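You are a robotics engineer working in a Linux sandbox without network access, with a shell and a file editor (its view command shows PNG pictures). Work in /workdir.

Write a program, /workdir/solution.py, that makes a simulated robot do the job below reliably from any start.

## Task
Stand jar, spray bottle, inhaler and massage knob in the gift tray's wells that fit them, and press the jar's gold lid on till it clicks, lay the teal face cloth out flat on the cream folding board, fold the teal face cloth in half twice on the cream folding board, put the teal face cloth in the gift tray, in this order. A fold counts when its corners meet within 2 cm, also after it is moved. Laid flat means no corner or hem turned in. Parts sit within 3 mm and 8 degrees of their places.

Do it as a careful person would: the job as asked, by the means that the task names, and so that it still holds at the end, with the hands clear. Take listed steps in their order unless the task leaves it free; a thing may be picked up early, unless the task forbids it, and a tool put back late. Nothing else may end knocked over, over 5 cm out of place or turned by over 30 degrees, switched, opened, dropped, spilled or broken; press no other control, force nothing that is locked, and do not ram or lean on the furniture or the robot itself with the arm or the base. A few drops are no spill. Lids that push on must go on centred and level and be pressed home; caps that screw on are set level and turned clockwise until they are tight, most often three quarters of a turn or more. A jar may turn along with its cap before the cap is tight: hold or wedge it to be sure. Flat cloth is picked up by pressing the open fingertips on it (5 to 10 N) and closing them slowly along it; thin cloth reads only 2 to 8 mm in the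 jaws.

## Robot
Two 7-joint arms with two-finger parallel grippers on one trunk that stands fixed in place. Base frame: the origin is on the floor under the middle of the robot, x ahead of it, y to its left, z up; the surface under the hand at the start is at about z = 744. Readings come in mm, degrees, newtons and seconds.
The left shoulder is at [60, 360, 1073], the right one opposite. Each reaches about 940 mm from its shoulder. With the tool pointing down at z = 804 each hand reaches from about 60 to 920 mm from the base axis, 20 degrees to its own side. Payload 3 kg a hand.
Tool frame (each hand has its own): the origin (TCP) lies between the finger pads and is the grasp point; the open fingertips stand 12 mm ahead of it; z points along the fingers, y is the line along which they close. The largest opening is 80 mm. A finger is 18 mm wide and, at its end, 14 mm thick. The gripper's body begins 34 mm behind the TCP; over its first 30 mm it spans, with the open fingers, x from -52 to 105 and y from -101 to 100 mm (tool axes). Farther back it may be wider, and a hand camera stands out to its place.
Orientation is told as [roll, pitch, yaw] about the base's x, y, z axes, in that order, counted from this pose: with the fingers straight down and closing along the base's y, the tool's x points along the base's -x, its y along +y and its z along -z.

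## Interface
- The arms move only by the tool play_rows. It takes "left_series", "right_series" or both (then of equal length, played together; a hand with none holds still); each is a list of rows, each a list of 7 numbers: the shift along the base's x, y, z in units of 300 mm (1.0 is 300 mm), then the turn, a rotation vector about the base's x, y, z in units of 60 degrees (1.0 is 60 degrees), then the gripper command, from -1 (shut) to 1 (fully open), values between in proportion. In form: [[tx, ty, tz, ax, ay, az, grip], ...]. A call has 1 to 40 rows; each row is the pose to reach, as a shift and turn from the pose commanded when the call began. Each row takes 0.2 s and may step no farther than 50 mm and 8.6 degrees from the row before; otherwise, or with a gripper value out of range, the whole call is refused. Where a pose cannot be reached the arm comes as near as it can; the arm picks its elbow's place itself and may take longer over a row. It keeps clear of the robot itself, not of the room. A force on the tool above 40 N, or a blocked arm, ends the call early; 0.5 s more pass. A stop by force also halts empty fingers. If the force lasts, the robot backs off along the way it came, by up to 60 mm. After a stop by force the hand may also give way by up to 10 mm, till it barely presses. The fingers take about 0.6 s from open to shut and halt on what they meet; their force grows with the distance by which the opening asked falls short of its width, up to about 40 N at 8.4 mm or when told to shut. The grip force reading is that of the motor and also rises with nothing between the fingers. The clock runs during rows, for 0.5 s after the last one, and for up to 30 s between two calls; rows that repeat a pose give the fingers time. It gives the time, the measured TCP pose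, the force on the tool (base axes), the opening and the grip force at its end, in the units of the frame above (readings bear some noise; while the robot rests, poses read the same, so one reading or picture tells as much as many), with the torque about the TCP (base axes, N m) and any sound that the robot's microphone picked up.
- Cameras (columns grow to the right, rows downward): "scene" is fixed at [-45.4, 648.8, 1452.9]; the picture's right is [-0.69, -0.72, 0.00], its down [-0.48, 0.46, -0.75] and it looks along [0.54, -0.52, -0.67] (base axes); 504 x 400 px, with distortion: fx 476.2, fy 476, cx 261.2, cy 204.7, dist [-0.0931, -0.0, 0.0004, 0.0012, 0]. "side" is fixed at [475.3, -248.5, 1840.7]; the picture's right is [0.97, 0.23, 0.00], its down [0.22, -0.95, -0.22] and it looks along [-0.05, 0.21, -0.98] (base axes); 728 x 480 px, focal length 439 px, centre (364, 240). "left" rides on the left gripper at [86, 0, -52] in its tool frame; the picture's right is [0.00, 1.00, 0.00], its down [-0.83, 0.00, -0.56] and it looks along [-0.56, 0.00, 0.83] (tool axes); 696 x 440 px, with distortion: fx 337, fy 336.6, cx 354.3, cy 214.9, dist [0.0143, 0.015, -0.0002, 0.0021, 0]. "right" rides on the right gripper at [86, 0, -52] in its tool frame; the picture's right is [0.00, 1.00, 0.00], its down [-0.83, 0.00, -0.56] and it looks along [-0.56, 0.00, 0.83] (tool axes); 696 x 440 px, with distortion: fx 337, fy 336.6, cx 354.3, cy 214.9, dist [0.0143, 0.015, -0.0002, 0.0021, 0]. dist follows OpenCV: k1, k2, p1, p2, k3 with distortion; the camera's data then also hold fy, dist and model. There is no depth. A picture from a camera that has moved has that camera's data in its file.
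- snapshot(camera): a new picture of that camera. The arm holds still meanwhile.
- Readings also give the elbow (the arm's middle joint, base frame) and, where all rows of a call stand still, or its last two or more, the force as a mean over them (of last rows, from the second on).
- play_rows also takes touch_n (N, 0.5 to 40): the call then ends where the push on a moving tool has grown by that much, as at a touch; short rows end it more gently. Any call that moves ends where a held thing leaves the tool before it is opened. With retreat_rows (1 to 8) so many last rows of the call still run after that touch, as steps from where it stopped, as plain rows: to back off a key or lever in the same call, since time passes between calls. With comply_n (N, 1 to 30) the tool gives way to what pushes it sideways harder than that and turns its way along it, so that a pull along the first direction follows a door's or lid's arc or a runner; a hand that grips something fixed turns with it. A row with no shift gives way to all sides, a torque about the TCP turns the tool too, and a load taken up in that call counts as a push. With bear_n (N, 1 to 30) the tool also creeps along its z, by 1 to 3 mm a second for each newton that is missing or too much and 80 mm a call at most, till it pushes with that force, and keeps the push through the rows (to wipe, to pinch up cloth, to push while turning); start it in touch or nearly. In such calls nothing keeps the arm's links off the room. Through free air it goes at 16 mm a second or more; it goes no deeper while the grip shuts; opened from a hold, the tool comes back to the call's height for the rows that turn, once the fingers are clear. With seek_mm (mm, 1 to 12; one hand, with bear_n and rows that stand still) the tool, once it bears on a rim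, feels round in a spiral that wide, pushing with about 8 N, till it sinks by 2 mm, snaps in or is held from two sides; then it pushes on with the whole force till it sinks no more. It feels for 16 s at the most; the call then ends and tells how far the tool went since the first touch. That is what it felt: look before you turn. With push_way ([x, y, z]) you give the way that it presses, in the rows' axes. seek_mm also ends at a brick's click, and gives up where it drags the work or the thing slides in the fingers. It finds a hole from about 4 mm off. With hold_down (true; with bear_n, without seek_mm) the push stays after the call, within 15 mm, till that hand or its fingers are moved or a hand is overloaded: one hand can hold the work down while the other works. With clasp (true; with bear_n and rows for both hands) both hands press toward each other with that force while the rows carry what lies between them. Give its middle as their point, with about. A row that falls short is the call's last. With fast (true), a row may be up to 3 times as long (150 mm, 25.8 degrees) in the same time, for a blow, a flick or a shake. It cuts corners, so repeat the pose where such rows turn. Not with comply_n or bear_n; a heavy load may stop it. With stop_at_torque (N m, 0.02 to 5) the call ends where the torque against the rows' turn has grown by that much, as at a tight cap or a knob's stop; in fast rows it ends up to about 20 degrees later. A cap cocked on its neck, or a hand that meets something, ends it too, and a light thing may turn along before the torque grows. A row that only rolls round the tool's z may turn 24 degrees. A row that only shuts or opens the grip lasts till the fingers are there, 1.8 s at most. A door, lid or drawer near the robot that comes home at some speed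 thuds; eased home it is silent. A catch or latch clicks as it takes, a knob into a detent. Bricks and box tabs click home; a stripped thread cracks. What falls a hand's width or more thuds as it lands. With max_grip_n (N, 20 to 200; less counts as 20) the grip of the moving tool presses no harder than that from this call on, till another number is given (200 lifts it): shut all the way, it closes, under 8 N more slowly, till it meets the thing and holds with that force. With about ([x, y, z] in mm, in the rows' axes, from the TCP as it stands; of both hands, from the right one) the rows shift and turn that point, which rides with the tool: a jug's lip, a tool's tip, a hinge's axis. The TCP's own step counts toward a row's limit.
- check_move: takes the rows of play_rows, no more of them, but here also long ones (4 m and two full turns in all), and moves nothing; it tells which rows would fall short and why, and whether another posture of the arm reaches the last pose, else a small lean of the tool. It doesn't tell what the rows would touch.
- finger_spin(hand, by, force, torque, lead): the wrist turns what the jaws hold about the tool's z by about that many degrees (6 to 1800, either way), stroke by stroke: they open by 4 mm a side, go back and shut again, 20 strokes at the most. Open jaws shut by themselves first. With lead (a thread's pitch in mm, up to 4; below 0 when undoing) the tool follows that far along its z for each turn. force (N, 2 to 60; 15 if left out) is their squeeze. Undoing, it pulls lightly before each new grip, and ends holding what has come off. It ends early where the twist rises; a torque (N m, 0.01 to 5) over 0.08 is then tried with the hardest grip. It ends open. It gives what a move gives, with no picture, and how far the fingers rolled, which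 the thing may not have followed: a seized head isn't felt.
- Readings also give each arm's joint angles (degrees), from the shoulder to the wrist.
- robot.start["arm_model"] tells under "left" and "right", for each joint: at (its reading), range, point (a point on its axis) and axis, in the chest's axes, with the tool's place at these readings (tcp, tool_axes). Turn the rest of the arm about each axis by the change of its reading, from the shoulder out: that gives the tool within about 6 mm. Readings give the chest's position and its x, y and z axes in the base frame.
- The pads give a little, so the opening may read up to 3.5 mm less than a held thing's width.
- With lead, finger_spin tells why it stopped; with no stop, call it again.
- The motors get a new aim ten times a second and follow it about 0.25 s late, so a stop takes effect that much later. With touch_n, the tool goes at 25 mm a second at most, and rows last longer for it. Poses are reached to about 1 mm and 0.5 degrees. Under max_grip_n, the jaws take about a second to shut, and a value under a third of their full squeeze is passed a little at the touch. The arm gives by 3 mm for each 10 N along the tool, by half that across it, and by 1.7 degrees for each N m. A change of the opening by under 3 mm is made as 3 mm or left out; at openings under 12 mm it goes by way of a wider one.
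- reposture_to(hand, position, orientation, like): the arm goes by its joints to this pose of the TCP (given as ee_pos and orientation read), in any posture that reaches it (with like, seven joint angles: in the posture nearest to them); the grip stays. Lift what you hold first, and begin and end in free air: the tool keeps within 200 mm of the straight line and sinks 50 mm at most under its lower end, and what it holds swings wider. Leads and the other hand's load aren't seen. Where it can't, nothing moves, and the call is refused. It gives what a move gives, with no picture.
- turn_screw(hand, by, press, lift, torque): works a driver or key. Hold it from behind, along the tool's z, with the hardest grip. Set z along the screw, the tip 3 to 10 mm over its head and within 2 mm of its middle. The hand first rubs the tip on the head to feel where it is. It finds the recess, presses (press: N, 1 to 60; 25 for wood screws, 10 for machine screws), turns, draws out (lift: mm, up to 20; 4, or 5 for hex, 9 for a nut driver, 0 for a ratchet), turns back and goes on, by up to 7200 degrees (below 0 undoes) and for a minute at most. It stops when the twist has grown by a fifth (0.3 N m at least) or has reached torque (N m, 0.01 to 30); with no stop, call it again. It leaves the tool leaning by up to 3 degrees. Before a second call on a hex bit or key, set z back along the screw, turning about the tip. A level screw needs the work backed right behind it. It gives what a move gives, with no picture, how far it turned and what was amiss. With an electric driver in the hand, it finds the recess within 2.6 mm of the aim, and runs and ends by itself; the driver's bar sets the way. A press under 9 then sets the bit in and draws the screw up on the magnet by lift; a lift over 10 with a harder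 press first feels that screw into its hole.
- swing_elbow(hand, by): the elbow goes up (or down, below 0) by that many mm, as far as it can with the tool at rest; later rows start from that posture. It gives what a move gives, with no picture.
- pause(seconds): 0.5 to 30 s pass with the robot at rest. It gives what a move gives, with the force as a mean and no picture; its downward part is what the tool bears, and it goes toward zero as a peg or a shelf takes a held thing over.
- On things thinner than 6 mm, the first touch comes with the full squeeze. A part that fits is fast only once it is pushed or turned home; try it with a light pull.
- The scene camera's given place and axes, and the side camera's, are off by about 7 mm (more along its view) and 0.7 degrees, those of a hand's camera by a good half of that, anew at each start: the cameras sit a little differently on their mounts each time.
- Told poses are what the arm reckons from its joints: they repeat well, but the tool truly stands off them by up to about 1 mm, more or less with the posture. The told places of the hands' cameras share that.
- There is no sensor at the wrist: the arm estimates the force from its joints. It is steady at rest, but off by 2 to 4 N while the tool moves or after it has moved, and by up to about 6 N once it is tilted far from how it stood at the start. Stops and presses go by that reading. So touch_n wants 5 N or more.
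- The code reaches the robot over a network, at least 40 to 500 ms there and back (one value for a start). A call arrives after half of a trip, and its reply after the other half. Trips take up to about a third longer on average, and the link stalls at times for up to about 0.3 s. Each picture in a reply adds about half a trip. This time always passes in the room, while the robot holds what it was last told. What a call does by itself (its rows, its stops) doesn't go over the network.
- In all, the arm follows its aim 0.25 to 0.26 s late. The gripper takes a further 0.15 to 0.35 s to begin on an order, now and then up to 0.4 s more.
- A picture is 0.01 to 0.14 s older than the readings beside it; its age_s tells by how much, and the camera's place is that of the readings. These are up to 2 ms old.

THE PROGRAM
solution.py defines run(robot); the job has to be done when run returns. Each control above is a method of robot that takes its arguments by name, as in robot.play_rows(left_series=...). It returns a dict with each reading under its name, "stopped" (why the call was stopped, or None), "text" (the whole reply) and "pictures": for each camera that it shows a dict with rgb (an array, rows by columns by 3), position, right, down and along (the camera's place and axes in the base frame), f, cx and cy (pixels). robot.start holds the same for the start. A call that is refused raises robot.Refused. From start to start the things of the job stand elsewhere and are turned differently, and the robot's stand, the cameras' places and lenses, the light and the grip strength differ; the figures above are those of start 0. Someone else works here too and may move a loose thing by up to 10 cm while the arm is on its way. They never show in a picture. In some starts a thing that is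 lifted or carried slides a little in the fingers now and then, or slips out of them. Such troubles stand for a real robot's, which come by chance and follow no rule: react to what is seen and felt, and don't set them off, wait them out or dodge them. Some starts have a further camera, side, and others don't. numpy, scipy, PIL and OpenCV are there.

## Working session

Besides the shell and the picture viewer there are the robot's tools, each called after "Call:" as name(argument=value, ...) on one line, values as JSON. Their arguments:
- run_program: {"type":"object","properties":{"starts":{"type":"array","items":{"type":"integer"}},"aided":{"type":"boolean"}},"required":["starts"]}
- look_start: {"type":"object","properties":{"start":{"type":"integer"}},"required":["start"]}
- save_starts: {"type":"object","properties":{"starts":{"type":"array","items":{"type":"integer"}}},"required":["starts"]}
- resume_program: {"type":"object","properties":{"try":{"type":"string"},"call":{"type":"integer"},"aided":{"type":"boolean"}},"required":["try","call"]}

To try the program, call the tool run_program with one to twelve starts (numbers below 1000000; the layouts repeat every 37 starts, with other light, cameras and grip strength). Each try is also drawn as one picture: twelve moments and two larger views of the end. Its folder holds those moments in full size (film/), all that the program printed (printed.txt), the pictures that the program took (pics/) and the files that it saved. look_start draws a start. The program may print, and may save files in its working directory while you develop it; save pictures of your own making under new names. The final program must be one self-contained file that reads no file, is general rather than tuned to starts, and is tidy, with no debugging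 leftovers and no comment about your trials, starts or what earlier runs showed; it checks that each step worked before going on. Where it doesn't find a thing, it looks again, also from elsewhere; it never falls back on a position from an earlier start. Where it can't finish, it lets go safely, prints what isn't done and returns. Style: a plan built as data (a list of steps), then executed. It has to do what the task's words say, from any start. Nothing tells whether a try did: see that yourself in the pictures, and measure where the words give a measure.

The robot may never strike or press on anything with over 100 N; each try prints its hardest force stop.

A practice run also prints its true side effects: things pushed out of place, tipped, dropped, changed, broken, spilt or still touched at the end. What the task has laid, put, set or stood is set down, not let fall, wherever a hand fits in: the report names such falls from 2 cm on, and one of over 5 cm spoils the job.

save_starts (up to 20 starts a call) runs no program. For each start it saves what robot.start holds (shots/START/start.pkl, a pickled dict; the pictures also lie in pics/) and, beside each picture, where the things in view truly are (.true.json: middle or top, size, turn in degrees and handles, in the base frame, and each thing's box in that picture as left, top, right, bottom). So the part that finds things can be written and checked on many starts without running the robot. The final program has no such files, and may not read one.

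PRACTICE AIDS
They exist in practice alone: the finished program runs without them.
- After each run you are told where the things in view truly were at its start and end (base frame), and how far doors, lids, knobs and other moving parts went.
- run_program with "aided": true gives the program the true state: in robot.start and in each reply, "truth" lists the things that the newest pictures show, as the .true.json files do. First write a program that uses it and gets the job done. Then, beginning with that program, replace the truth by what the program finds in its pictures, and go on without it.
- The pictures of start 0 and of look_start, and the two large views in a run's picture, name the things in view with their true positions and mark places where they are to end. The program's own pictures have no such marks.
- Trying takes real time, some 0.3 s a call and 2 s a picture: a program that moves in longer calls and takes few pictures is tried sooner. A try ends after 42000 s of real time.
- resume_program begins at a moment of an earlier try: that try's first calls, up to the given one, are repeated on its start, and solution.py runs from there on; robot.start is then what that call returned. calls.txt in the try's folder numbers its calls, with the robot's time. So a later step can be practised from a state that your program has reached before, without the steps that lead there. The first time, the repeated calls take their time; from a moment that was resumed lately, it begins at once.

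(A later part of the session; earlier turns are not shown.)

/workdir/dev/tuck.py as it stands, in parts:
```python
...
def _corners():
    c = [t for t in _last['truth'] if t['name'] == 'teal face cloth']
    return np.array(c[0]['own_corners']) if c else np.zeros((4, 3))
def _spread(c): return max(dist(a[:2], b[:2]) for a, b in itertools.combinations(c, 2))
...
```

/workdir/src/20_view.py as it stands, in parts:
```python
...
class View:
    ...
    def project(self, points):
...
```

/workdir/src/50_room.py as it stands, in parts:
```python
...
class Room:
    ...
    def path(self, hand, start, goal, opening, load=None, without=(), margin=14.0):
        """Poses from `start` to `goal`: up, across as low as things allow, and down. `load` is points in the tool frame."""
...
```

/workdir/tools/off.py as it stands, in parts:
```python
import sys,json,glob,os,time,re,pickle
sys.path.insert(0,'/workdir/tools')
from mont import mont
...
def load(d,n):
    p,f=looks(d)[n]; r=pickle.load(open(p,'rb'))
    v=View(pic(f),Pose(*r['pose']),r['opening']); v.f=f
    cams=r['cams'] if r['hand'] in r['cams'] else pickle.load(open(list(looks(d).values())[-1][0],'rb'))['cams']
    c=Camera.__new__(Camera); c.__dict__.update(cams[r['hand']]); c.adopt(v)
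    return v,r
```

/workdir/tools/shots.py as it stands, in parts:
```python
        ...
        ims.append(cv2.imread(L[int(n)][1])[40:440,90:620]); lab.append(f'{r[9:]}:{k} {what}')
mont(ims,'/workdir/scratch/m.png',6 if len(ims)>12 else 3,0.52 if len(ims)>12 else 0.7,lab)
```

```bash
cd /workdir; cat > scratch/t85.py <<'EOF'
import sys; sys.path.insert(0,'/workdir/tools')
from off import *
ims=[];labs=[]
for a in sys.argv[2:]:
    r,n=a.split(':'); d=glob.glob(f'/workdir/runs/{r[:3]}_start{r[4:]}')[0]; v,rec=load(d,int(n)); im=cv2.imread(v.f)
    c=np.array([t for t in rec['truth'] if t['name']=='teal face cloth'][0]['own_corners']); c=c[np.argsort(c[:,2])]
    px=v.project(c); px=px[0] if isinstance(px,tuple) else px
    m=px.mean(0).astype(int); H=130; im=cv2.copyMakeBorder(im,200,200,200,200,0); 
    mid=v.project(np.array([t for t in rec['truth'] if t['name']=='teal face cloth'][0]['centre'])[None]); mid=(mid[0] if isinstance(mid,tuple) else mid)[0]
    m=(0.6*px.mean(0)+0.4*mid).astype(int)
    im=im[200+m[1]-H:200+m[1]+H,200+m[0]-H:200+m[0]+H]; im=cv2.resize(im,None,fx=1.6,fy=1.6,interpolation=cv2.INTER_CUBIC)
    for k,p in enumerate(px): cv2.circle(im,tuple(((p-m+H)*1.6).astype(int).tolist()),2,[(0,0,255),(0,160,255),(255,0,255),(255,255,255)][k],-1)
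    cv2.putText(im,a,(5,20),0,0.6,(0,0,255),2); ims.append(im)
C=int(sys.argv[1]); ims+=[ims[0]*0]*(-len(ims)%C)
cv2.imwrite('/workdir/scratch/m.png',np.vstack([np.hstack(ims[i:i+C]) for i in range(0,len(ims),C)]))
EOF
grep -n "def project\|def pixel" src/20_view.py; python3 scratch/t85.py 4 043.79:280 043.79:292 043.80:275 043.80:287 043.88:211 043.88:221 043.87:319 043.87:331 043.98:226 043.98:237 043.74:186 043.74:198
```

```text
40:    def project(self, points):
74:    def pixel_size(self, point):
```

View /workdir/scratch/m.png

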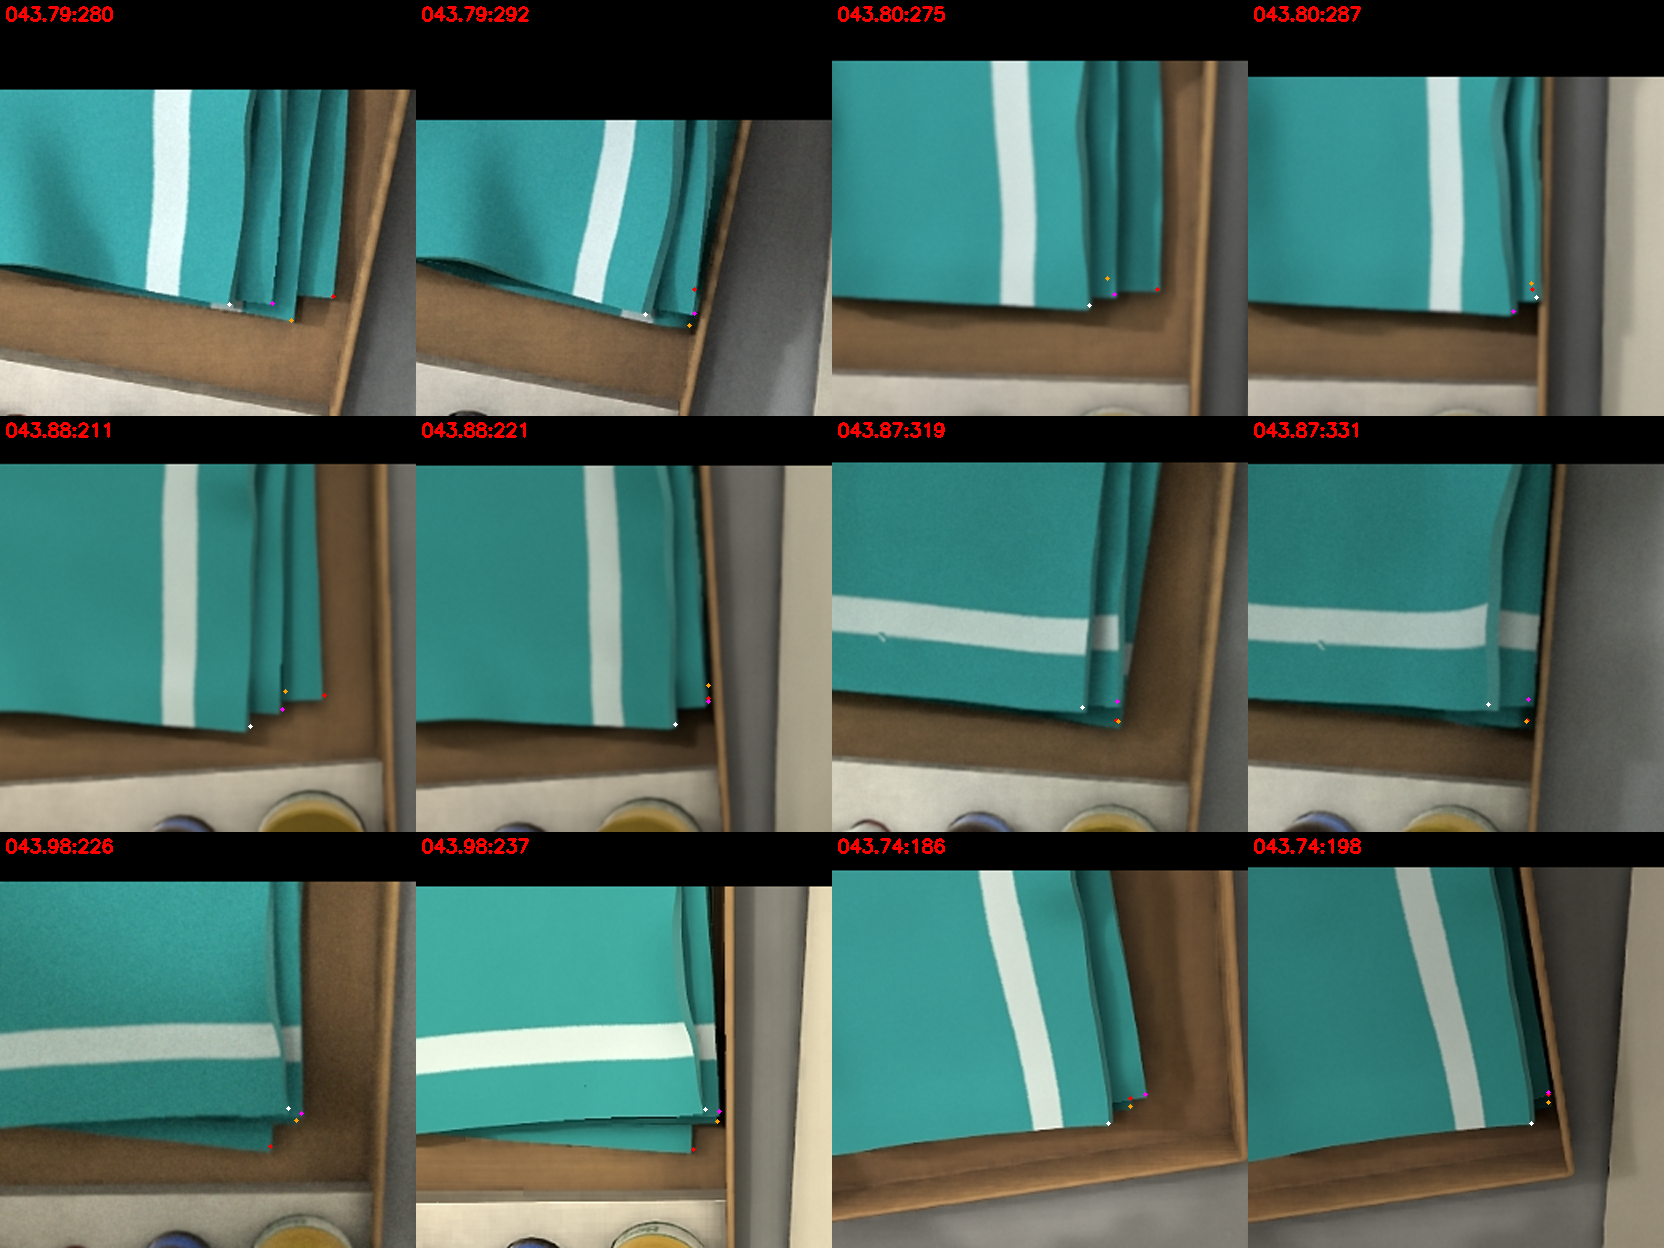

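```bash
cd /workdir; wc -l src/* dev/*; cat src/70_fold.py 2>/dev/null || ls src
```

```text
    143 src/10_head.py
    303 src/20_view.py
    291 src/30_things.py
    162 src/35_cloth.py
    163 src/40_arms.py
    267 src/50_room.py
    213 src/60_job.py
    321 src/65_rigid.py
    356 src/70_fold.py
     39 src/90_run.py
      0 dev/__pycache__
    114 dev/base.py
     77 dev/carry.py
     43 dev/clothx.py
     63 dev/cycle.py
     74 dev/debug.py
     18 dev/pat.py
     21 dev/reachx.py
     37 dev/resume.py
     25 dev/sabotage.py
     22 dev/stuck.py
     58 dev/tuck.py
      6 dev/x.py
   2816 total


# ---------------------------------------------------------------- spreading, folding and stowing the cloth

ROUNDS = 20
MEETING = 19.0      # the farthest that the tips of a good fold are seen to lie apart
HALF, QUARTER = (156, 302), (158, 158)      # the sides of the folded cloth

FIRST_SKEW = 10.0   # the first fold is made askew, since the second one leaves its outer layer short

# A pinch: the jaws' opening; how far inside the edge its middle lies; the roll that brings the outer finger down
# beside the layers; how far it draws the cloth toward the edge; how far beyond the TCP the edge falls when let go;
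# and the least width that the jaws read with all layers in them.
Bite = namedtuple("Bite", "opening depth roll drag lead least")
RIDGE = Bite(CLOTH_BITE, 0, 0, 0, 0, 2)
ONE_LAYER = Bite(CLOTH_BITE, 16, 4, 12, 32, 2)
CORNER_TIP = Bite(32.0, 12, 5, 10, 23, 2)
TWO_LAYERS = Bite(CLOTH_BITE, 16, 8, 15, 31, 6.4)
FOUR_LAYERS = Bite(56.0, 24, 12, 0, 43, 10.2)

Handling = namedtuple("Handling", "cost pinches bite paths")     # each path begins with the pose of its pinch


def has_sides(box, sides):
    return bool((np.abs(np.linalg.norm(box[1:3] - box[:2], axis=1) - sides) < 20).all())


def best(plans, good_enough=45):
    """The first of these plans that is good enough, else the best."""
    found = []
    for plan in plans:
        found.append(plan)
        if plan.cost < good_enough:
            break
    return min(found, key=first)


class Folder(Packer):
    """Handles the cloth: each move is planned from a fresh picture, and judged by the next."""

    def __init__(self, robot):
        super().__init__(robot)
        self.cloth = None
        self.misses = []
        self.side = None        # where the second fold leaves the corners: 1 at the left, -1 at the right

    def see_cloth(self, near=None):
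        """Look straight down on the whole cloth."""
        room = self.room
        if near is None:
            near = np.mean([block[:2] for block in room.cloth], 0) if room.cloth else room.board
        for _ in range(3):
            cloth = self.note_cloth(self.view_of(at_height(near, BOARD_Z), 450)) \
                or self.search(self.note_cloth, near - room.board, "face cloth")
            aside, near = dist(cloth.middle, near), cloth.middle
            if aside < (90 if cloth.whole else 10):
                break
        self.cloth = cloth
        return cloth

    def misgiving(self, pinch):
        return sum(60 for place in self.misses if dist(place, pinch.edge) < 20)

    def handling(self, pinches, ways, bite=ONE_LAYER):
        """The best way for hands to make these pinches and pass these (point, turn about the vertical)."""
        options = {hand: [] for hand in pinches}
        for hand, pinch in pinches.items():
            for yaw, (cost, pose) in {yaw: (cost, pose) for cost, yaw, pose in self.room.pinching(hand, pinch, bite)[::-1]}.items():
                if all(max(abs(yaw), abs(yaw + change)) <= MOST_YAW for _, change in ways[hand]):
                    costs, poses = zip(*(self.room.reaching(hand, point, yaw + change) for point, change in ways[hand]))
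                    options[hand].append((cost + self.misgiving(pinch) + max(costs), [pose, *poses]))
        found = [Handling(math.inf, pinches, bite, None)]
        for choice in itertools.product(*options.values()):
            paths = {hand: path for hand, (_, path) in zip(options, choice)}
            gap = min(hands_apart(dict(zip(paths, poses)), bite.opening) for poses in zip(*paths.values())) if len(paths) > 1 else 99
            if gap > 18:
                found.append(Handling(sum(map(first, choice)) + max(45 - gap, 0), pinches, bite, paths))
        return min(found, key=first)

    def pinch(self, plan):
        """Take hold of the cloth. Returns whether all hands of the plan have it."""
        arms, poses = self.arms, {}
        if len(plan.paths) == 1:
            self.park(OTHER[next(iter(plan.paths))])
        for hand in sorted(plan.paths, key=lambda hand: -dist(arms.pose(hand).p, PARK[hand].p)):
            edge, inward = plan.pinches[hand]
            if self.follow(hand, shifted(plan.paths[hand][0], 90 * UP), plan.bite.opening):
                self.misses += 4 * [edge]
                return False
            close = sight_cloth(arms.look(hand), edge - 70, edge + 70, 400)
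            found = close and (edge if plan.bite is RIDGE and close.covers(edge[None]) else close.pinch_near(edge).edge)
            log('pinch error', close and found - edge) #DBG
            if close is None or dist(found, edge) > 16:
                self.misses.append(edge)
                return False
            poses[hand] = shifted(plan.paths[hand][0], at_height(inward * ((found - edge) @ inward), 0))
        arms.move({hand: [shifted(pose, 22 * UP)] for hand, pose in poses.items()})
        for hand, pose in poses.items():
            arms.go(hand, shifted(pose, -6 * UP), touch_n=5)
        for shares in ((1, 1, 1, 0.7, 0.4, 0, 0), (0, 0), (0, 0)):
            if not arms.play({hand: [(arms.pose(hand), plan.bite.opening * share) for share in shares] for hand in poses}, bear_n=6):
                break
        missed = [plan.pinches[hand].edge for hand in poses if arms.width(hand) < plan.bite.least]
        if missed:
            self.misses += missed
            arms.move({hand: [shifted(arms.pose(hand), 10 * UP)] for hand in poses})
            self.release(poses, plan.bite.opening)
        return not missed

    def release(self, hands, opening):
        arms = self.arms
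        arms.play({hand: [(arms.pose(hand), opening)] for hand in hands})
        arms.move({hand: [shifted(arms.pose(hand), 90 * UP)] for hand in hands}, step=30.0)

    def handle(self, plan, halt=None, step=30.0):
        """Pinch, carry and let go as planned, resting at the pose `halt`. Returns whether all went through."""
        arms = self.arms
        if plan.cost == math.inf:
            raise Trouble("the hands find no way to take the face cloth")
        if not self.pinch(plan):
            return False
        stop = None
        if halt:
            stop = arms.move({hand: path[1:halt + 1] for hand, path in plan.paths.items()}, step=step)
            if not stop:
                arms.play({hand: [(path[halt], 0.0)] * 5 for hand, path in plan.paths.items()})
        if not stop:
            stop = arms.move({hand: path[(halt or 0) + 1:] for hand, path in plan.paths.items()}, step=step)
        if stop and any(arms.width(hand) > 2 for hand in plan.paths):
            arms.move({hand: [shifted(arms.pose(hand), 30 * UP), shifted(path[-1], 70 * UP), shifted(path[-1], 15 * UP)]
                       for hand, path in plan.paths.items()}, step=step)
        self.release(plan.paths, plan.bite.opening)
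        self.misses.clear()
        return not stop

    # Spreading. Hung from any point, the cloth trails a corner; hung from a corner, the opposite one; hung from a
    # corner and from a point beside the opposite one, two neighbouring corners; and hung from these it is flat.

    def flat_middle(self):
        return self.room.board + (-22, np.clip((170 - self.room.board[1]) / 4, -22, 22))

    def lay_flat(self):
        moves = ((self.sheet_plans, self.flat_middle()), (self.triangle_plans, self.room.board + (-60, 30)),
                 (self.trail_plans, self.room.board + (-60, 50)))
        near, history = None, []
        for _ in range(ROUNDS):
            cloth = self.see_cloth(near)
            tips = cloth.square()
            if tips is not None and (np.abs(tips - self.room.board) < BOARD_HALF).all():
                cost, self.side = min(self.foldings(tips))
                if cost < math.inf:
                    return True
            for plans, place in moves:
                plan = None if history[-3:] == [plans] * 3 else min(plans(cloth), key=first, default=None)
                if plan and plan.cost < 650:
                    history.append(plans)
                    near = place if self.handle(plan, halt=3) else None
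                    break
            else:
                history.clear()
        raise Trouble("the face cloth did not come to lie flat")

    def drape(self, pinches, span, depth, end):
        """Lift the cloth with both hands `span` apart, and draw it from the table's near edge up to `end`."""
        line = pinches["left"].edge - pinches["right"].edge
        change, start = wrap(90 - heading(line)), self.room.low[0] - 10
        middle = (pinches["left"].edge + pinches["right"].edge) / 2
        ways = {}
        for hand, (edge, inward) in pinches.items():
            y = end[1] + SIDE[hand] * span / 2
            halfway = (middle + (start, end[1])) / 2 + SIDE[hand] * np.linalg.norm(line) / 2 * direction(90 - change / 2)
            ways[hand] = [(at_height(edge + 15 * inward, BOARD_Z + 80), 0), (at_height(halfway, BOARD_Z + 0.8 * depth), change / 2)]
            ways[hand] += [(np.array([x, y, BOARD_Z + height]), change) for x, height in (
                (start, depth + 30), (start + 100, depth - 35), (max(end[0] - 90, start + 150), 85), (end[0], 26))]
        return self.handling(pinches, ways)

    def sheet_plans(self, cloth):
        """Take a corner, and the one at the other end of its hem."""
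        for corner, hem in itertools.product(cloth.corners, (0, 1)):
            along, inward = corner.hems[hem], corner.hems[1 - hem]
            ends = [(50 * (other_hem != hem) + 50 * (other.hems[1 - other_hem] @ inward < 0.3), other.tip, other.pinch(other_hem))
                    for other in cloth.corners for other_hem in (0, 1) if -other.hems[other_hem] @ unit(other.tip - corner.tip) > 0.8]
            ends += [(120, bulge.edge, bulge) for bulge in cloth.bulges()[:3] if unit(bulge.edge - corner.tip) @ along > 0.96]
            for doubt, tip, pinch in ends:
                length, line = dist(tip, corner.tip), unit(tip - corner.tip)
                doubt += CLOTH_SIDE - length + 2 * max(55 - cloth.hem_run(corner, 1 - hem), 0)
                if line @ along > 0.8 and 0.72 < length / CLOTH_SIDE < 1.04 and abs(line[1]) > 0.35 and doubt < 220:
                    pinches = dict(zip(HANDS, sorted((corner.pinch(hem), pinch), key=lambda p: -p.edge[1])))
                    plan = self.drape(pinches, CLOTH_SIDE - 2 * CORNER_INSET - 10, CLOTH_SIDE - 20,
                                      self.flat_middle() + (CLOTH_SIDE / 2 - ONE_LAYER.lead, 0))
                    yield plan._replace(cost=plan.cost + doubt)

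    def triangle_plans(self, cloth):
        """Take one end of a long-drawn cloth, and its edge beside the other end."""
        left, right = sorted(cloth.ends(), key=lambda pinch: -pinch.edge[1])
        if dist(left.edge, right.edge) < 1.12 * CLOTH_SIDE or unit(left.edge - right.edge)[1] < 0.35:
            return
        for hand, end, other in (("right", right, left), ("left", left, right)):
            places = [(200, end.edge + 80 * spin(angle) @ unit(other.edge - end.edge)) for angle in (-40, 40)]
            for corner, hem in itertools.product(cloth.corners, (0, 1)):
                run = min(cloth.hem_run(corner, hem) - 15, 100)
                if dist(corner.tip, end.edge) < 45 and run >= 45:
                    places.append((2 * (100 - run), corner.tip + run * corner.hems[hem]))
            for doubt, place in places:
                beside = cloth.pinch_near(place)
                span = max(dist(other.edge, beside.edge) - 25, CLOTH_SIDE)
                end = self.room.board + (60, span / 2 - 90) - np.clip((self.room.board[1] - 75) / 150, 0, 1) * np.array([45, 55])
                plan = self.drape({hand: beside, OTHER[hand]: other}, span, 250, end)
                yield plan._replace(cost=plan.cost + doubt + 50 * (hand == "left"))

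    def trail_plans(self, cloth):
        """Take a corner, a bulge or any of the cloth, and draw it out from the board's near right to its far left."""
        start, way = self.room.board + (-175, -140), direction(62)
        holds = [(0, Pinch(corner.tip + 4 * corner.hems.sum(0), unit(corner.hems.sum(0))), ONE_LAYER) for corner in cloth.corners]
        holds += [(100 + 15 * rank, pinch, ONE_LAYER) for rank, pinch in enumerate(cloth.bulges()[:5])]
        holds += [(300, Pinch(cloth.middle + 30 * way, -way), RIDGE) for way in ring(8)]
        for (penalty, pinch, bite), hand, share in itertools.product(holds, HANDS, (1.0, 0.7)):
            if share < 1 and plan.cost < math.inf:
                continue
            for extra, change in ((0, wrap(heading(-way) - heading(pinch.inward))), (30, wrap(heading(way) - heading(pinch.inward), 180))):
                ways = [(at_height(pinch.edge + 20 * pinch.inward, BOARD_Z + 90), 0),
                        (at_height(0.7 * pinch.edge + 0.3 * start, BOARD_Z + 390), change / 2)]
                ways += [(at_height(start + share * along * way, BOARD_Z + height), change)
                         for along, height in ((0, 430), (20, 370), (130, 345), (270, 255), (370, 130), (415, 34))]
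                plan = self.handling({hand: pinch}, {hand: ways}, bite)
                yield plan._replace(cost=plan.cost + penalty + extra + 400 * (1 - share))
            if plan.cost < 40 and hand == HANDS[0] and share == 1:
                return

    # Folding and stowing.

    def turn_over(self, pinches, targets, bite, height):
        """Bring pinched edges over onto their targets, letting go at that height."""
        ways = {}
        for hand, (edge, inward) in pinches.items():
            start, end = edge + 16 * inward, targets[hand] - (bite.drag + bite.lead) * unit(targets[hand] - edge)
            ways[hand] = [(at_height(start + share * (end - start), BOARD_Z + up), 0)
                          for share, up in ((0.1, 65), (0.35, 105), (0.65, 105), (0.92, height + 30), (1, height))]
        return self.handling(pinches, ways, bite)

    def first_fold(self, tips, side):
        """Both hands bring the near corners onto the far ones. The second fold is to go to that side."""
        pinches, targets = {}, {}
        for hand, (near, far, other) in zip(HANDS, (tips[[3, 2, 0]], tips[[0, 1, 3]])):
            inset = CORNER_INSET * unit(other - near)
            pinches[hand] = Pinch(near + inset, unit(far - near))
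            targets[hand] = far + inset + side * FIRST_SKEW * unit(tips[2] - tips[1])
        return self.turn_over(pinches, targets, CORNER_TIP, 28)

    def second_folds(self, box, side):
        """One hand brings a short edge onto the one at that side, holding it near its two corners."""
        ahead = unit(box[1] - box[0])
        for inset, hand in itertools.product((45, 60, 30, 80, 100), HANDS):
            edge, target = (box[1:3] - inset * ahead)[::side]
            plan = self.turn_over({hand: Pinch(edge, unit(target - edge))}, {hand: target + 4 * ahead}, TWO_LAYERS, 36)
            yield plan._replace(cost=plan.cost + 2 * abs(inset - 45))

    def towing(self, hand, pinch, ways):
        """The best way to pass these (point, turn about the vertical, roll) at the slant of the pinch, lest the layers shear."""
        found, blocks = [Handling(math.inf, {hand: pinch}, FOUR_LAYERS, None)], self.room.hard_blocks()
        for cost, yaw, pose in self.room.pinching(hand, pinch, FOUR_LAYERS):
            if all(abs(yaw + change) <= MOST_YAW for _, change, _ in ways):
                poses = [Pose(point, turn(UP, change) @ turn(at_height(across(pinch.inward), 0), roll) @ pose.R) for point, change, roll in ways]
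                cost += self.misgiving(pinch) + max(self.room.crowding(hand, pose, CLOTH_BITE, blocks) for pose in poses)
                found.append(found[0]._replace(cost=cost, paths={hand: [pose, *poses]}))
        return min(found, key=first)

    def stowings(self, box, side):
        """One hand takes the folded cloth by its last fold and tows it in over the tray's rim, which draws each layer taut."""
        tray, spine = self.room.tray, (box[:2] if side > 0 else box[2:]).mean(0)
        middle, inward = tray.point(COMPARTMENT), unit(box.mean(0) - spine)
        end = dist(spine, box.mean(0)) - FOUR_LAYERS.lead
        entry, *others = sorted((direction(tray.yaw + angle) for angle in (0, 180, 90)), key=lambda way: way[1])
        courses = [(0, entry, 260), (25, entry, 190), *((150, way, 130) for way in (entry, *others))]
        for (penalty, way, run_up), ease, off_middle in itertools.product(courses, (0, 10), (0, 18, -18)):
            change, shift = wrap(heading(way) - heading(-inward)), off_middle * unit(box[1] - box[0])
            ways = [(at_height(spine + shift + along * inward, BOARD_Z + height), 0, 0) for along, height in ((45, 100), (70, 215))]
            ways += [(at_height(middle + spin(change) @ shift + along * way, TRAY_FLOOR_Z + height), change, roll) for along, height, roll in (
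                (-run_up, 215, 0), (-run_up, 178, 0), (-0.62 * run_up, 122, 0), (-0.33 * run_up, 85, 4),
                (end - 24, 62 + ease / 2, 12), (end - ease / 2, 36 + ease, 12 + ease / 2))]
            for hand in self.nearest_hands((spine + middle) / 2):
                plan = self.towing(hand, Pinch(spine + shift, inward), ways)
                yield plan._replace(cost=plan.cost + penalty + 2 * ease + abs(off_middle))

    def foldings(self, tips):
        """For each side to which the second fold may go, what the folding and stowing of a flat cloth would cost."""
        half = np.array([tips[:2].mean(0), tips[1], tips[2], tips[2:].mean(0)]) - 10 * unit(tips[1] - tips[0])
        for side in (-1, 1):
            quarter = (half + half[[3, 2, 2, 3] if side > 0 else [0, 1, 1, 0]]) / 2 - 10 * side * unit(tips[2] - tips[1])
            costs = [self.first_fold(tips, side).cost, best(self.second_folds(half, side)).cost, best(self.stowings(quarter, side)).cost]
            yield sum(costs), side

    def see_tips(self, box, corner):
        """Look down on a corner of the folded cloth for the tips of its layers."""
        tip = at_height(box[corner], BOARD_Z + 17)
        return layer_tips(self.view_of(tip, 210, self.nearest_hands(tip)), box, corner, tip[2])

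    def corners_meet(self, box, corner, limit=MEETING):
        tips = self.see_tips(box, corner)
        log('close look', round(scatter(tips), 1)) #DBG
        return scatter(tips) < limit

    def see_box(self, near, ahead=(1, 0)):
        box = self.see_cloth(near).box(ahead)
        log('box', *box, dist(box[0], box[1]), dist(box[1], box[2]), self.cloth.area) #DBG
        return box

    def fold_once(self):
        tips = self.cloth.square()
        self.handle(self.first_fold(tips, self.side), step=24.0)
        box = self.see_box(tips[1:3].mean(0) - (70, 0))
        return has_sides(box, HALF) and self.corners_meet(box, 1, 23) and self.corners_meet(box, 2, 23)

    def fold_again(self):
        box = self.cloth.box((1, 0))
        for _ in range(3):
            done = self.handle(best(self.second_folds(box, self.side)), step=24.0)
            box = self.see_box(box.mean(0) + (0, done * self.side * CLOTH_SIDE / 4))
            if done or not has_sides(box, HALF):
                break
        return has_sides(box, QUARTER) and self.corners_meet(box, 1 + (self.side > 0))

    def slide(self, box, shift, change):
        """Shift the folded cloth, and turn it about its middle, under the shut fingertips. Its layers go as one."""
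        arms, room, ways = self.arms, self.room, []
        for hand, yaw in itertools.product(HANDS, (0, 45, -45, 90, -90)):
            cost, start = room.reaching(hand, at_height(box.mean(0), BOARD_Z + 27), yaw)
            end = Pose(start.p + at_height(shift, 0), turn(UP, change) @ start.R)
            ways.append((cost + room.crowding(hand, end, 0, room.hard_blocks()) + abs(yaw) / 10, hand, start, end))
        cost, hand, start, end = min(ways, key=first)
        if cost == math.inf or self.travel(hand, shifted(start, 35 * UP), 0.0):
            return
        arms.go(hand, shifted(start, 12 * UP))
        arms.go(hand, shifted(start, -10 * UP), touch_n=5)
        sunk = arms.pose(hand).p - start.p
        arms.play({hand: [(shifted(between(start, end, share), sunk), 0.0) for share in (0, *np.linspace(0, 1, 11), 1)]},
                  bear_n=4, push_way=[0, 0, -1])
        arms.go(hand, shifted(arms.pose(hand), 50 * UP), step=20.0)

    def stow(self):
        box = self.cloth.box((1, 0))
        self.see_tray()
        for _ in range(3):
            plan = best(self.stowings(box, self.side))
            if self.handle(plan, halt=4, step=24.0):
                break
            box = self.see_box(box.mean(0))
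            if not has_sides(box, QUARTER):
                return False
        self.see_tray()
        tray, (path,) = self.room.tray, plan.paths.values()
        box = self.see_box(tray.point(COMPARTMENT), spin(angles_of(path[-1].R)[0] - angles_of(path[0].R)[0]) @ (box[1] - box[0]))
        inside = (np.abs(tray.local(self.cloth.outline) - COMPARTMENT) < COMPARTMENT_HALF + 8).all()
        log('inside', inside, np.abs(tray.local(self.cloth.outline) - COMPARTMENT).max(0)) #DBG
        self.stowed = box
        return inside and has_sides(box, QUARTER) and self.corners_meet(box, 1 + (self.side > 0), 17)wc: dev/__pycache__: Is a directory
```

```bash
cd /workdir; cat dev/tuck.py; cat src/90_run.py; cat tools/build.sh; cat dev/debug.py
```

```text
# tuck experiments: slide the stowed cloth against the tray's walls; stow it anew from within the tray
_last.update(limit=1050)
_k = [None]
def _corners():
    c = [t for t in _last['truth'] if t['name'] == 'teal face cloth']
    return np.array(c[0]['own_corners']) if c else np.zeros((4, 3))
def _spread(c): return max(dist(a[:2], b[:2]) for a, b in itertools.combinations(c, 2))
def _tucks(self):
    if _k[0] is None: _k[0] = int(abs(self.arms.robot.start['left_ee_pos'][0] * 10))
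    corner = 1 + (self.side > 0)
    for n in range(8):
        box = self.stowed; tray = self.room.tray
        if not has_sides(box, QUARTER) or _spread(_corners()) > 45: return False
        _k[0] += 1; gap = (2, 8)[_k[0] % 2]; back = _k[0] % 3 == 0
        axes = [direction(tray.yaw + a) for a in (0, 90, 180, 270)]
        own = np.array([unit(box[corner] - box[3 - corner]), unit(box[1] - box[0])])
        out = np.array([max(axes, key=lambda a: a @ w) for w in own])
        nook = tray.point(COMPARTMENT) + 98 * out.sum(0)
        order = np.argsort(_corners()[:, 2])
        def show(tag, tips, box):
            c = _corners()[order]
            log('TUCK', n, tag, f'#{_calls[0]}', 'T', round(_spread(c)), 'M', round(min(scatter(tips), 99)), 'u', ((c[:, :2] - nook) @ out[0]).round().astype(int).tolist(),
                'v', ((c[:, :2] - nook) @ out[1]).round().astype(int).tolist(), 'z', (c[:, 2] - 744).astype(int).tolist(), 'box', ((box[corner] - nook) @ out.T).round(),
                'est', *[((t - nook) @ out.T).round().astype(int).tolist() for t in tips])
        tips = self.see_tips(box, corner)
        change = wrap(heading(out[0]) - heading(own[0]))
        log('TUCK', n, 'gap', gap, 'turn', round(change), 'insert' if out[1] @ direction(tray.yaw + 90) > 0.5 else 'wall', 'nook', nook, 'out', *out)
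        show('stowed', tips, box)
        for axis in (0, 1):
            middle = box.mean(0); turned = lambda p: middle + spin(change) @ (p - middle)
            edge = max((turned(p) - nook) @ out[axis] for p in box)
            short = min([(turned(t) - nook) @ out[axis] for t in tips] or [edge - 15])
            push = min(-short - gap, -edge + (28, 20)[axis])
            self.slide(box, push * out[axis], change)
            box = self.see_box(middle, out[1]); tips = self.see_tips(box, corner)
            show(f'{"uv"[axis]}{push:+.0f}/{push + edge:+.0f}', tips, box); change = 0
        if back:
            self.slide(box, -20 * out.sum(0), 0)
            box = self.see_box(middle, out[1]); show('back', self.see_tips(box, corner), box)
            self.slide(box, 12 * out[0], 0); box = self.see_box(middle, out[1])
        self.see_tray(); log('TUCK tray moved', (self.room.tray.middle - tray.middle).round(1), round(self.room.tray.yaw - tray.yaw, 1))
        if not has_sides(box, QUARTER): return False
        plan = best(self.stowings(box, self.side))
        log('TUCK restow', round(min(plan.cost, 9999)))
        if plan.cost == math.inf: return False
        self.handle(plan, halt=4, step=24.0); (path,) = plan.paths.values()
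        self.stowed = self.see_box(tray.point(COMPARTMENT), spin(angles_of(path[-1].R)[0] - angles_of(path[0].R)[0]) @ (box[1] - box[0]))
    return False
def _stow(self):
    self.stowed = None; keep = self.corners_meet; self.corners_meet = lambda *a: True
    try: Folder.stow(self)
    finally: del self.corners_meet
    return self.stowed is not None
def _fold2(self):
    Folder.fold_again(self); return has_sides(self.cloth.box((1, 0)), QUARTER) and _spread(_corners()) < 26
PLAN = PLAN[:10] + [Step('fold2', _fold2, back=2), Step('stow', _stow, back=3), Step('tucks', _tucks, back=4)]
MOST_SETBACKS = 50


# ---------------------------------------------------------------- the plan

# An action returns whether it worked. If it did not, the work goes on from `back` steps earlier.
Step = namedtuple("Step", "words action arguments back", defaults=((), 0))

PLAN = [Step("find the board, the tray and the things", Folder.survey),
        *(Step(f"stand the {thing.name} in its well", Folder.pack, (thing,)) for thing in (JAR, BOTTLE, INHALER, KNOB)),
        Step("set the gold lid on the jar", Folder.pack, (LID,)),
        Step("press the lid till it clicks", Folder.press_lid, back=1),
        Step("check the things in the tray", Folder.check_things, back=5),
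        Step("lay the face cloth out flat on the board", Folder.lay_flat),
        Step("fold the face cloth in half", Folder.fold_once, back=1),
        Step("fold it in half again", Folder.fold_again, back=2),
        Step("put it in the gift tray", Folder.stow, back=3),
        Step("check the things in the tray once more", Folder.check_things, back=10)]
MOST_SETBACKS = 10
PATIENCE = 2400.0       # seconds after which a step that fails is not tried again


def run(robot):
    worker, number = Folder(robot), 0
    while number < len(PLAN):
        step = PLAN[number]
        try:
            worked = step.action(worker, *step.arguments)
        except Exception as trouble:
            print(f"Could not {step.words}: {trouble}")
            worked = False
            worker.empty_hands()
        number += 1 if worked else -step.back
        worker.setbacks += not worked
        if not worked and (worker.setbacks > MOST_SETBACKS or worker.arms.reading["clock"] > PATIENCE):
            print("Not done:", "; ".join(step.words for step in PLAN[number:]))
            break
    if worker.room:
        for hand in HANDS:
            worker.park(hand)
#!/bin/bash
# build.sh final | build.sh [extra files]
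cd /workdir
if [ "$1" = final ]; then cat src/*.py | grep -v '#DBG$' > solution.py; else cat src/*.py dev/debug.py "$@" > solution.py; fi
python3 -c "import ast;ast.parse(open('/workdir/solution.py').read())" && python3 -c "
import sys;sys.path.insert(0,'/workdir');import solution" && wc -l solution.py
python3 -m pyflakes solution.py 2>/dev/null | head


# ================= development only
import time as _time, pickle as _pickle, traceback as _tb
np.set_printoptions(precision=1, suppress=True, linewidth=200)
def log(*a):
    with open('log.txt', 'a') as f: print(*a, file=f)
_calls = [0]
class _Robot:
    def __init__(s, r): s.r = r; s.start = r.start; s.Refused = r.Refused
    def __getattr__(s, name):
        def call(**kw):
            t0 = _time.time(); _calls[0] += 1
            try: r = getattr(s.r, name)(**kw)
            except s.Refused as e: log('REFUSED', name, e); _calls[0] -= 1; raise
            if r.get('clock', 0) > _last.get('limit', 1400): raise KeyboardInterrupt('time limit')
            if name == 'snapshot':
                tr = r.get('truth') or []
                c = [t for t in tr if t['name'] == 'teal face cloth']
                _last['truth'] = tr
                log(f'#{_calls[0]} look', kw['camera'], *[(t['own_corners'], t['lies_open'], t['top_z']) for t in c if _last.get('cloth')])
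            elif 'clock' in r and 'left_ee_pos' in r:
                hs = [h for h in HANDS if h + '_series' in kw or kw.get('hand') == h] or HANDS
                o = {k: v for k, v in kw.items() if not k.endswith('series')}
                log(f"#{_calls[0]} [{r['clock']:.1f} +{_time.time()-t0:.0f}s]", len(kw.get(hs[0] + '_series', [])), o or '', *[f"{h[0].upper()} {r[h+'_ee_pos']} {r[h+'_orientation']} w{r[h+'_width']} g{r[h+'_gripper_force']} F{r[h+'_ft_force']} J{np.round(r[h+'_joint angles']).astype(int).tolist()}" for h in hs], r['stopped'] or '', *[(k, v) for k, v in r.items() if 'sound' in k or 'heard' in k or 'out of reach' in k])
            else: log(f'#{_calls[0]}', name, r['text'][:300])
            return r
        return call
_last = {'cloth': True}
def _wrap(cls, name):
    f = getattr(cls, name)
    def show(a):
        if isinstance(a, Thing): return a.name
        if isinstance(a, Pose): return f'P{a.p}'
        if isinstance(a, Grasp): return f'G({a.cost:.0f},{a.hand},{angles_of(a.pose.R)[:2].round()},w{a.width:.0f}/{a.opening:.0f})'
        if isinstance(a, Handling): return f'H({a.cost:.0f},' + ' '.join(f'{h[0]}{p.edge}{heading(p.inward):.0f}' for h, p in a.pinches.items()) + f' n{len(next(iter(a.paths.values()))) if a.paths else 0})'
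        if isinstance(a, Cloth): return f'Cloth(area {a.area/CLOTH_SIDE**2:.2f} whole {a.whole} ' + ' '.join(f'{c.tip}{heading(c.hems[0]):.0f}/{heading(c.hems[1]):.0f}' for c in a.corners) + ')'
        if isinstance(a, (tuple, list)) and not hasattr(a, '_fields'): return '(' + ', '.join(show(x) for x in a) + ')'
        if isinstance(a, dict): return str(list(a))
        if isinstance(a, (View, Plan)) or callable(a): return type(a).__name__
        if isinstance(a, float): return f'{a:.2f}'
        return str(a)[:160]
    def g(self, *a, **k):
        log('>', name, *map(show, a))
        try: r = f(self, *a, **k)
        except Trouble: raise
        except Exception: log('EXC', _tb.format_exc()[-600:]); raise
        log('<', name, show(r)); return r
    setattr(cls, name, g)
_look = Arms.look
def _look2(self, hand):
    v = _look(self, hand); w = _last.get('worker')
    _pickle.dump(dict(clock=self.reading['clock'], extra={k: getattr(w, k) for k in ('side',) if hasattr(w, k)}, hand=hand, pose=tuple(v.hand), opening=v.opening, cams={h: c.__dict__ for h, c in self.cameras.items()}, truth=_last.get('truth'),
                      board=w and w.room and w.room.board, tray=w and w.room and w.room.tray and tuple(w.room.tray)), open(f'v{_calls[0]:03d}.pkl', 'wb'))
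    v.number = _calls[0]
    return v
Arms.look = _look2
_init = Worker.__init__
def _init2(self, robot): _init(self, robot); _last['worker'] = self
Worker.__init__ = _init2
for _c in [c for c in list(globals().values()) if isinstance(c, type) and issubclass(c, Worker)]:
    for _n in list(_c.__dict__):
        if callable(_c.__dict__[_n]) and _n not in ('__init__', 'park', 'follow', 'travel', 'nearest_hands', 'place_of', 'holding_pose', 'still_holds', 'view_of', 'note_things', 'note_thing', 'note_cloth', 'let_go', 'load_stance', 'handling', 'drape', 'flat_middle', 'turn_over', 'stowing', 'untwist_', 'sheet_plans', 'triangle_plans', 'trail_plans', 'second_folds', 'first_fold', 'foldings', 'stowings', 'towing', 'misgiving', 'hiding', 'at_place', 'see_box', 'see_tips', 'fit_tray', 'look_at_load', 'sits_home', 'lower', 'over_place') and not _n.startswith('_'): _wrap(_c, _n)
_release = Folder.release
def _release2(self, hands, opening):
    if _last.get('shots', False):
        for h in hands: self.arms.look(h)
    _release(self, hands, opening)
Folder.release = _release2
PLAN = [s._replace(action=getattr(Folder, s.action.__name__)) for s in PLAN]
_run = run
def run(robot):
    try: _run(_Robot(robot))
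    except BaseException: log(_tb.format_exc()); print(_tb.format_exc()[-300:])
```

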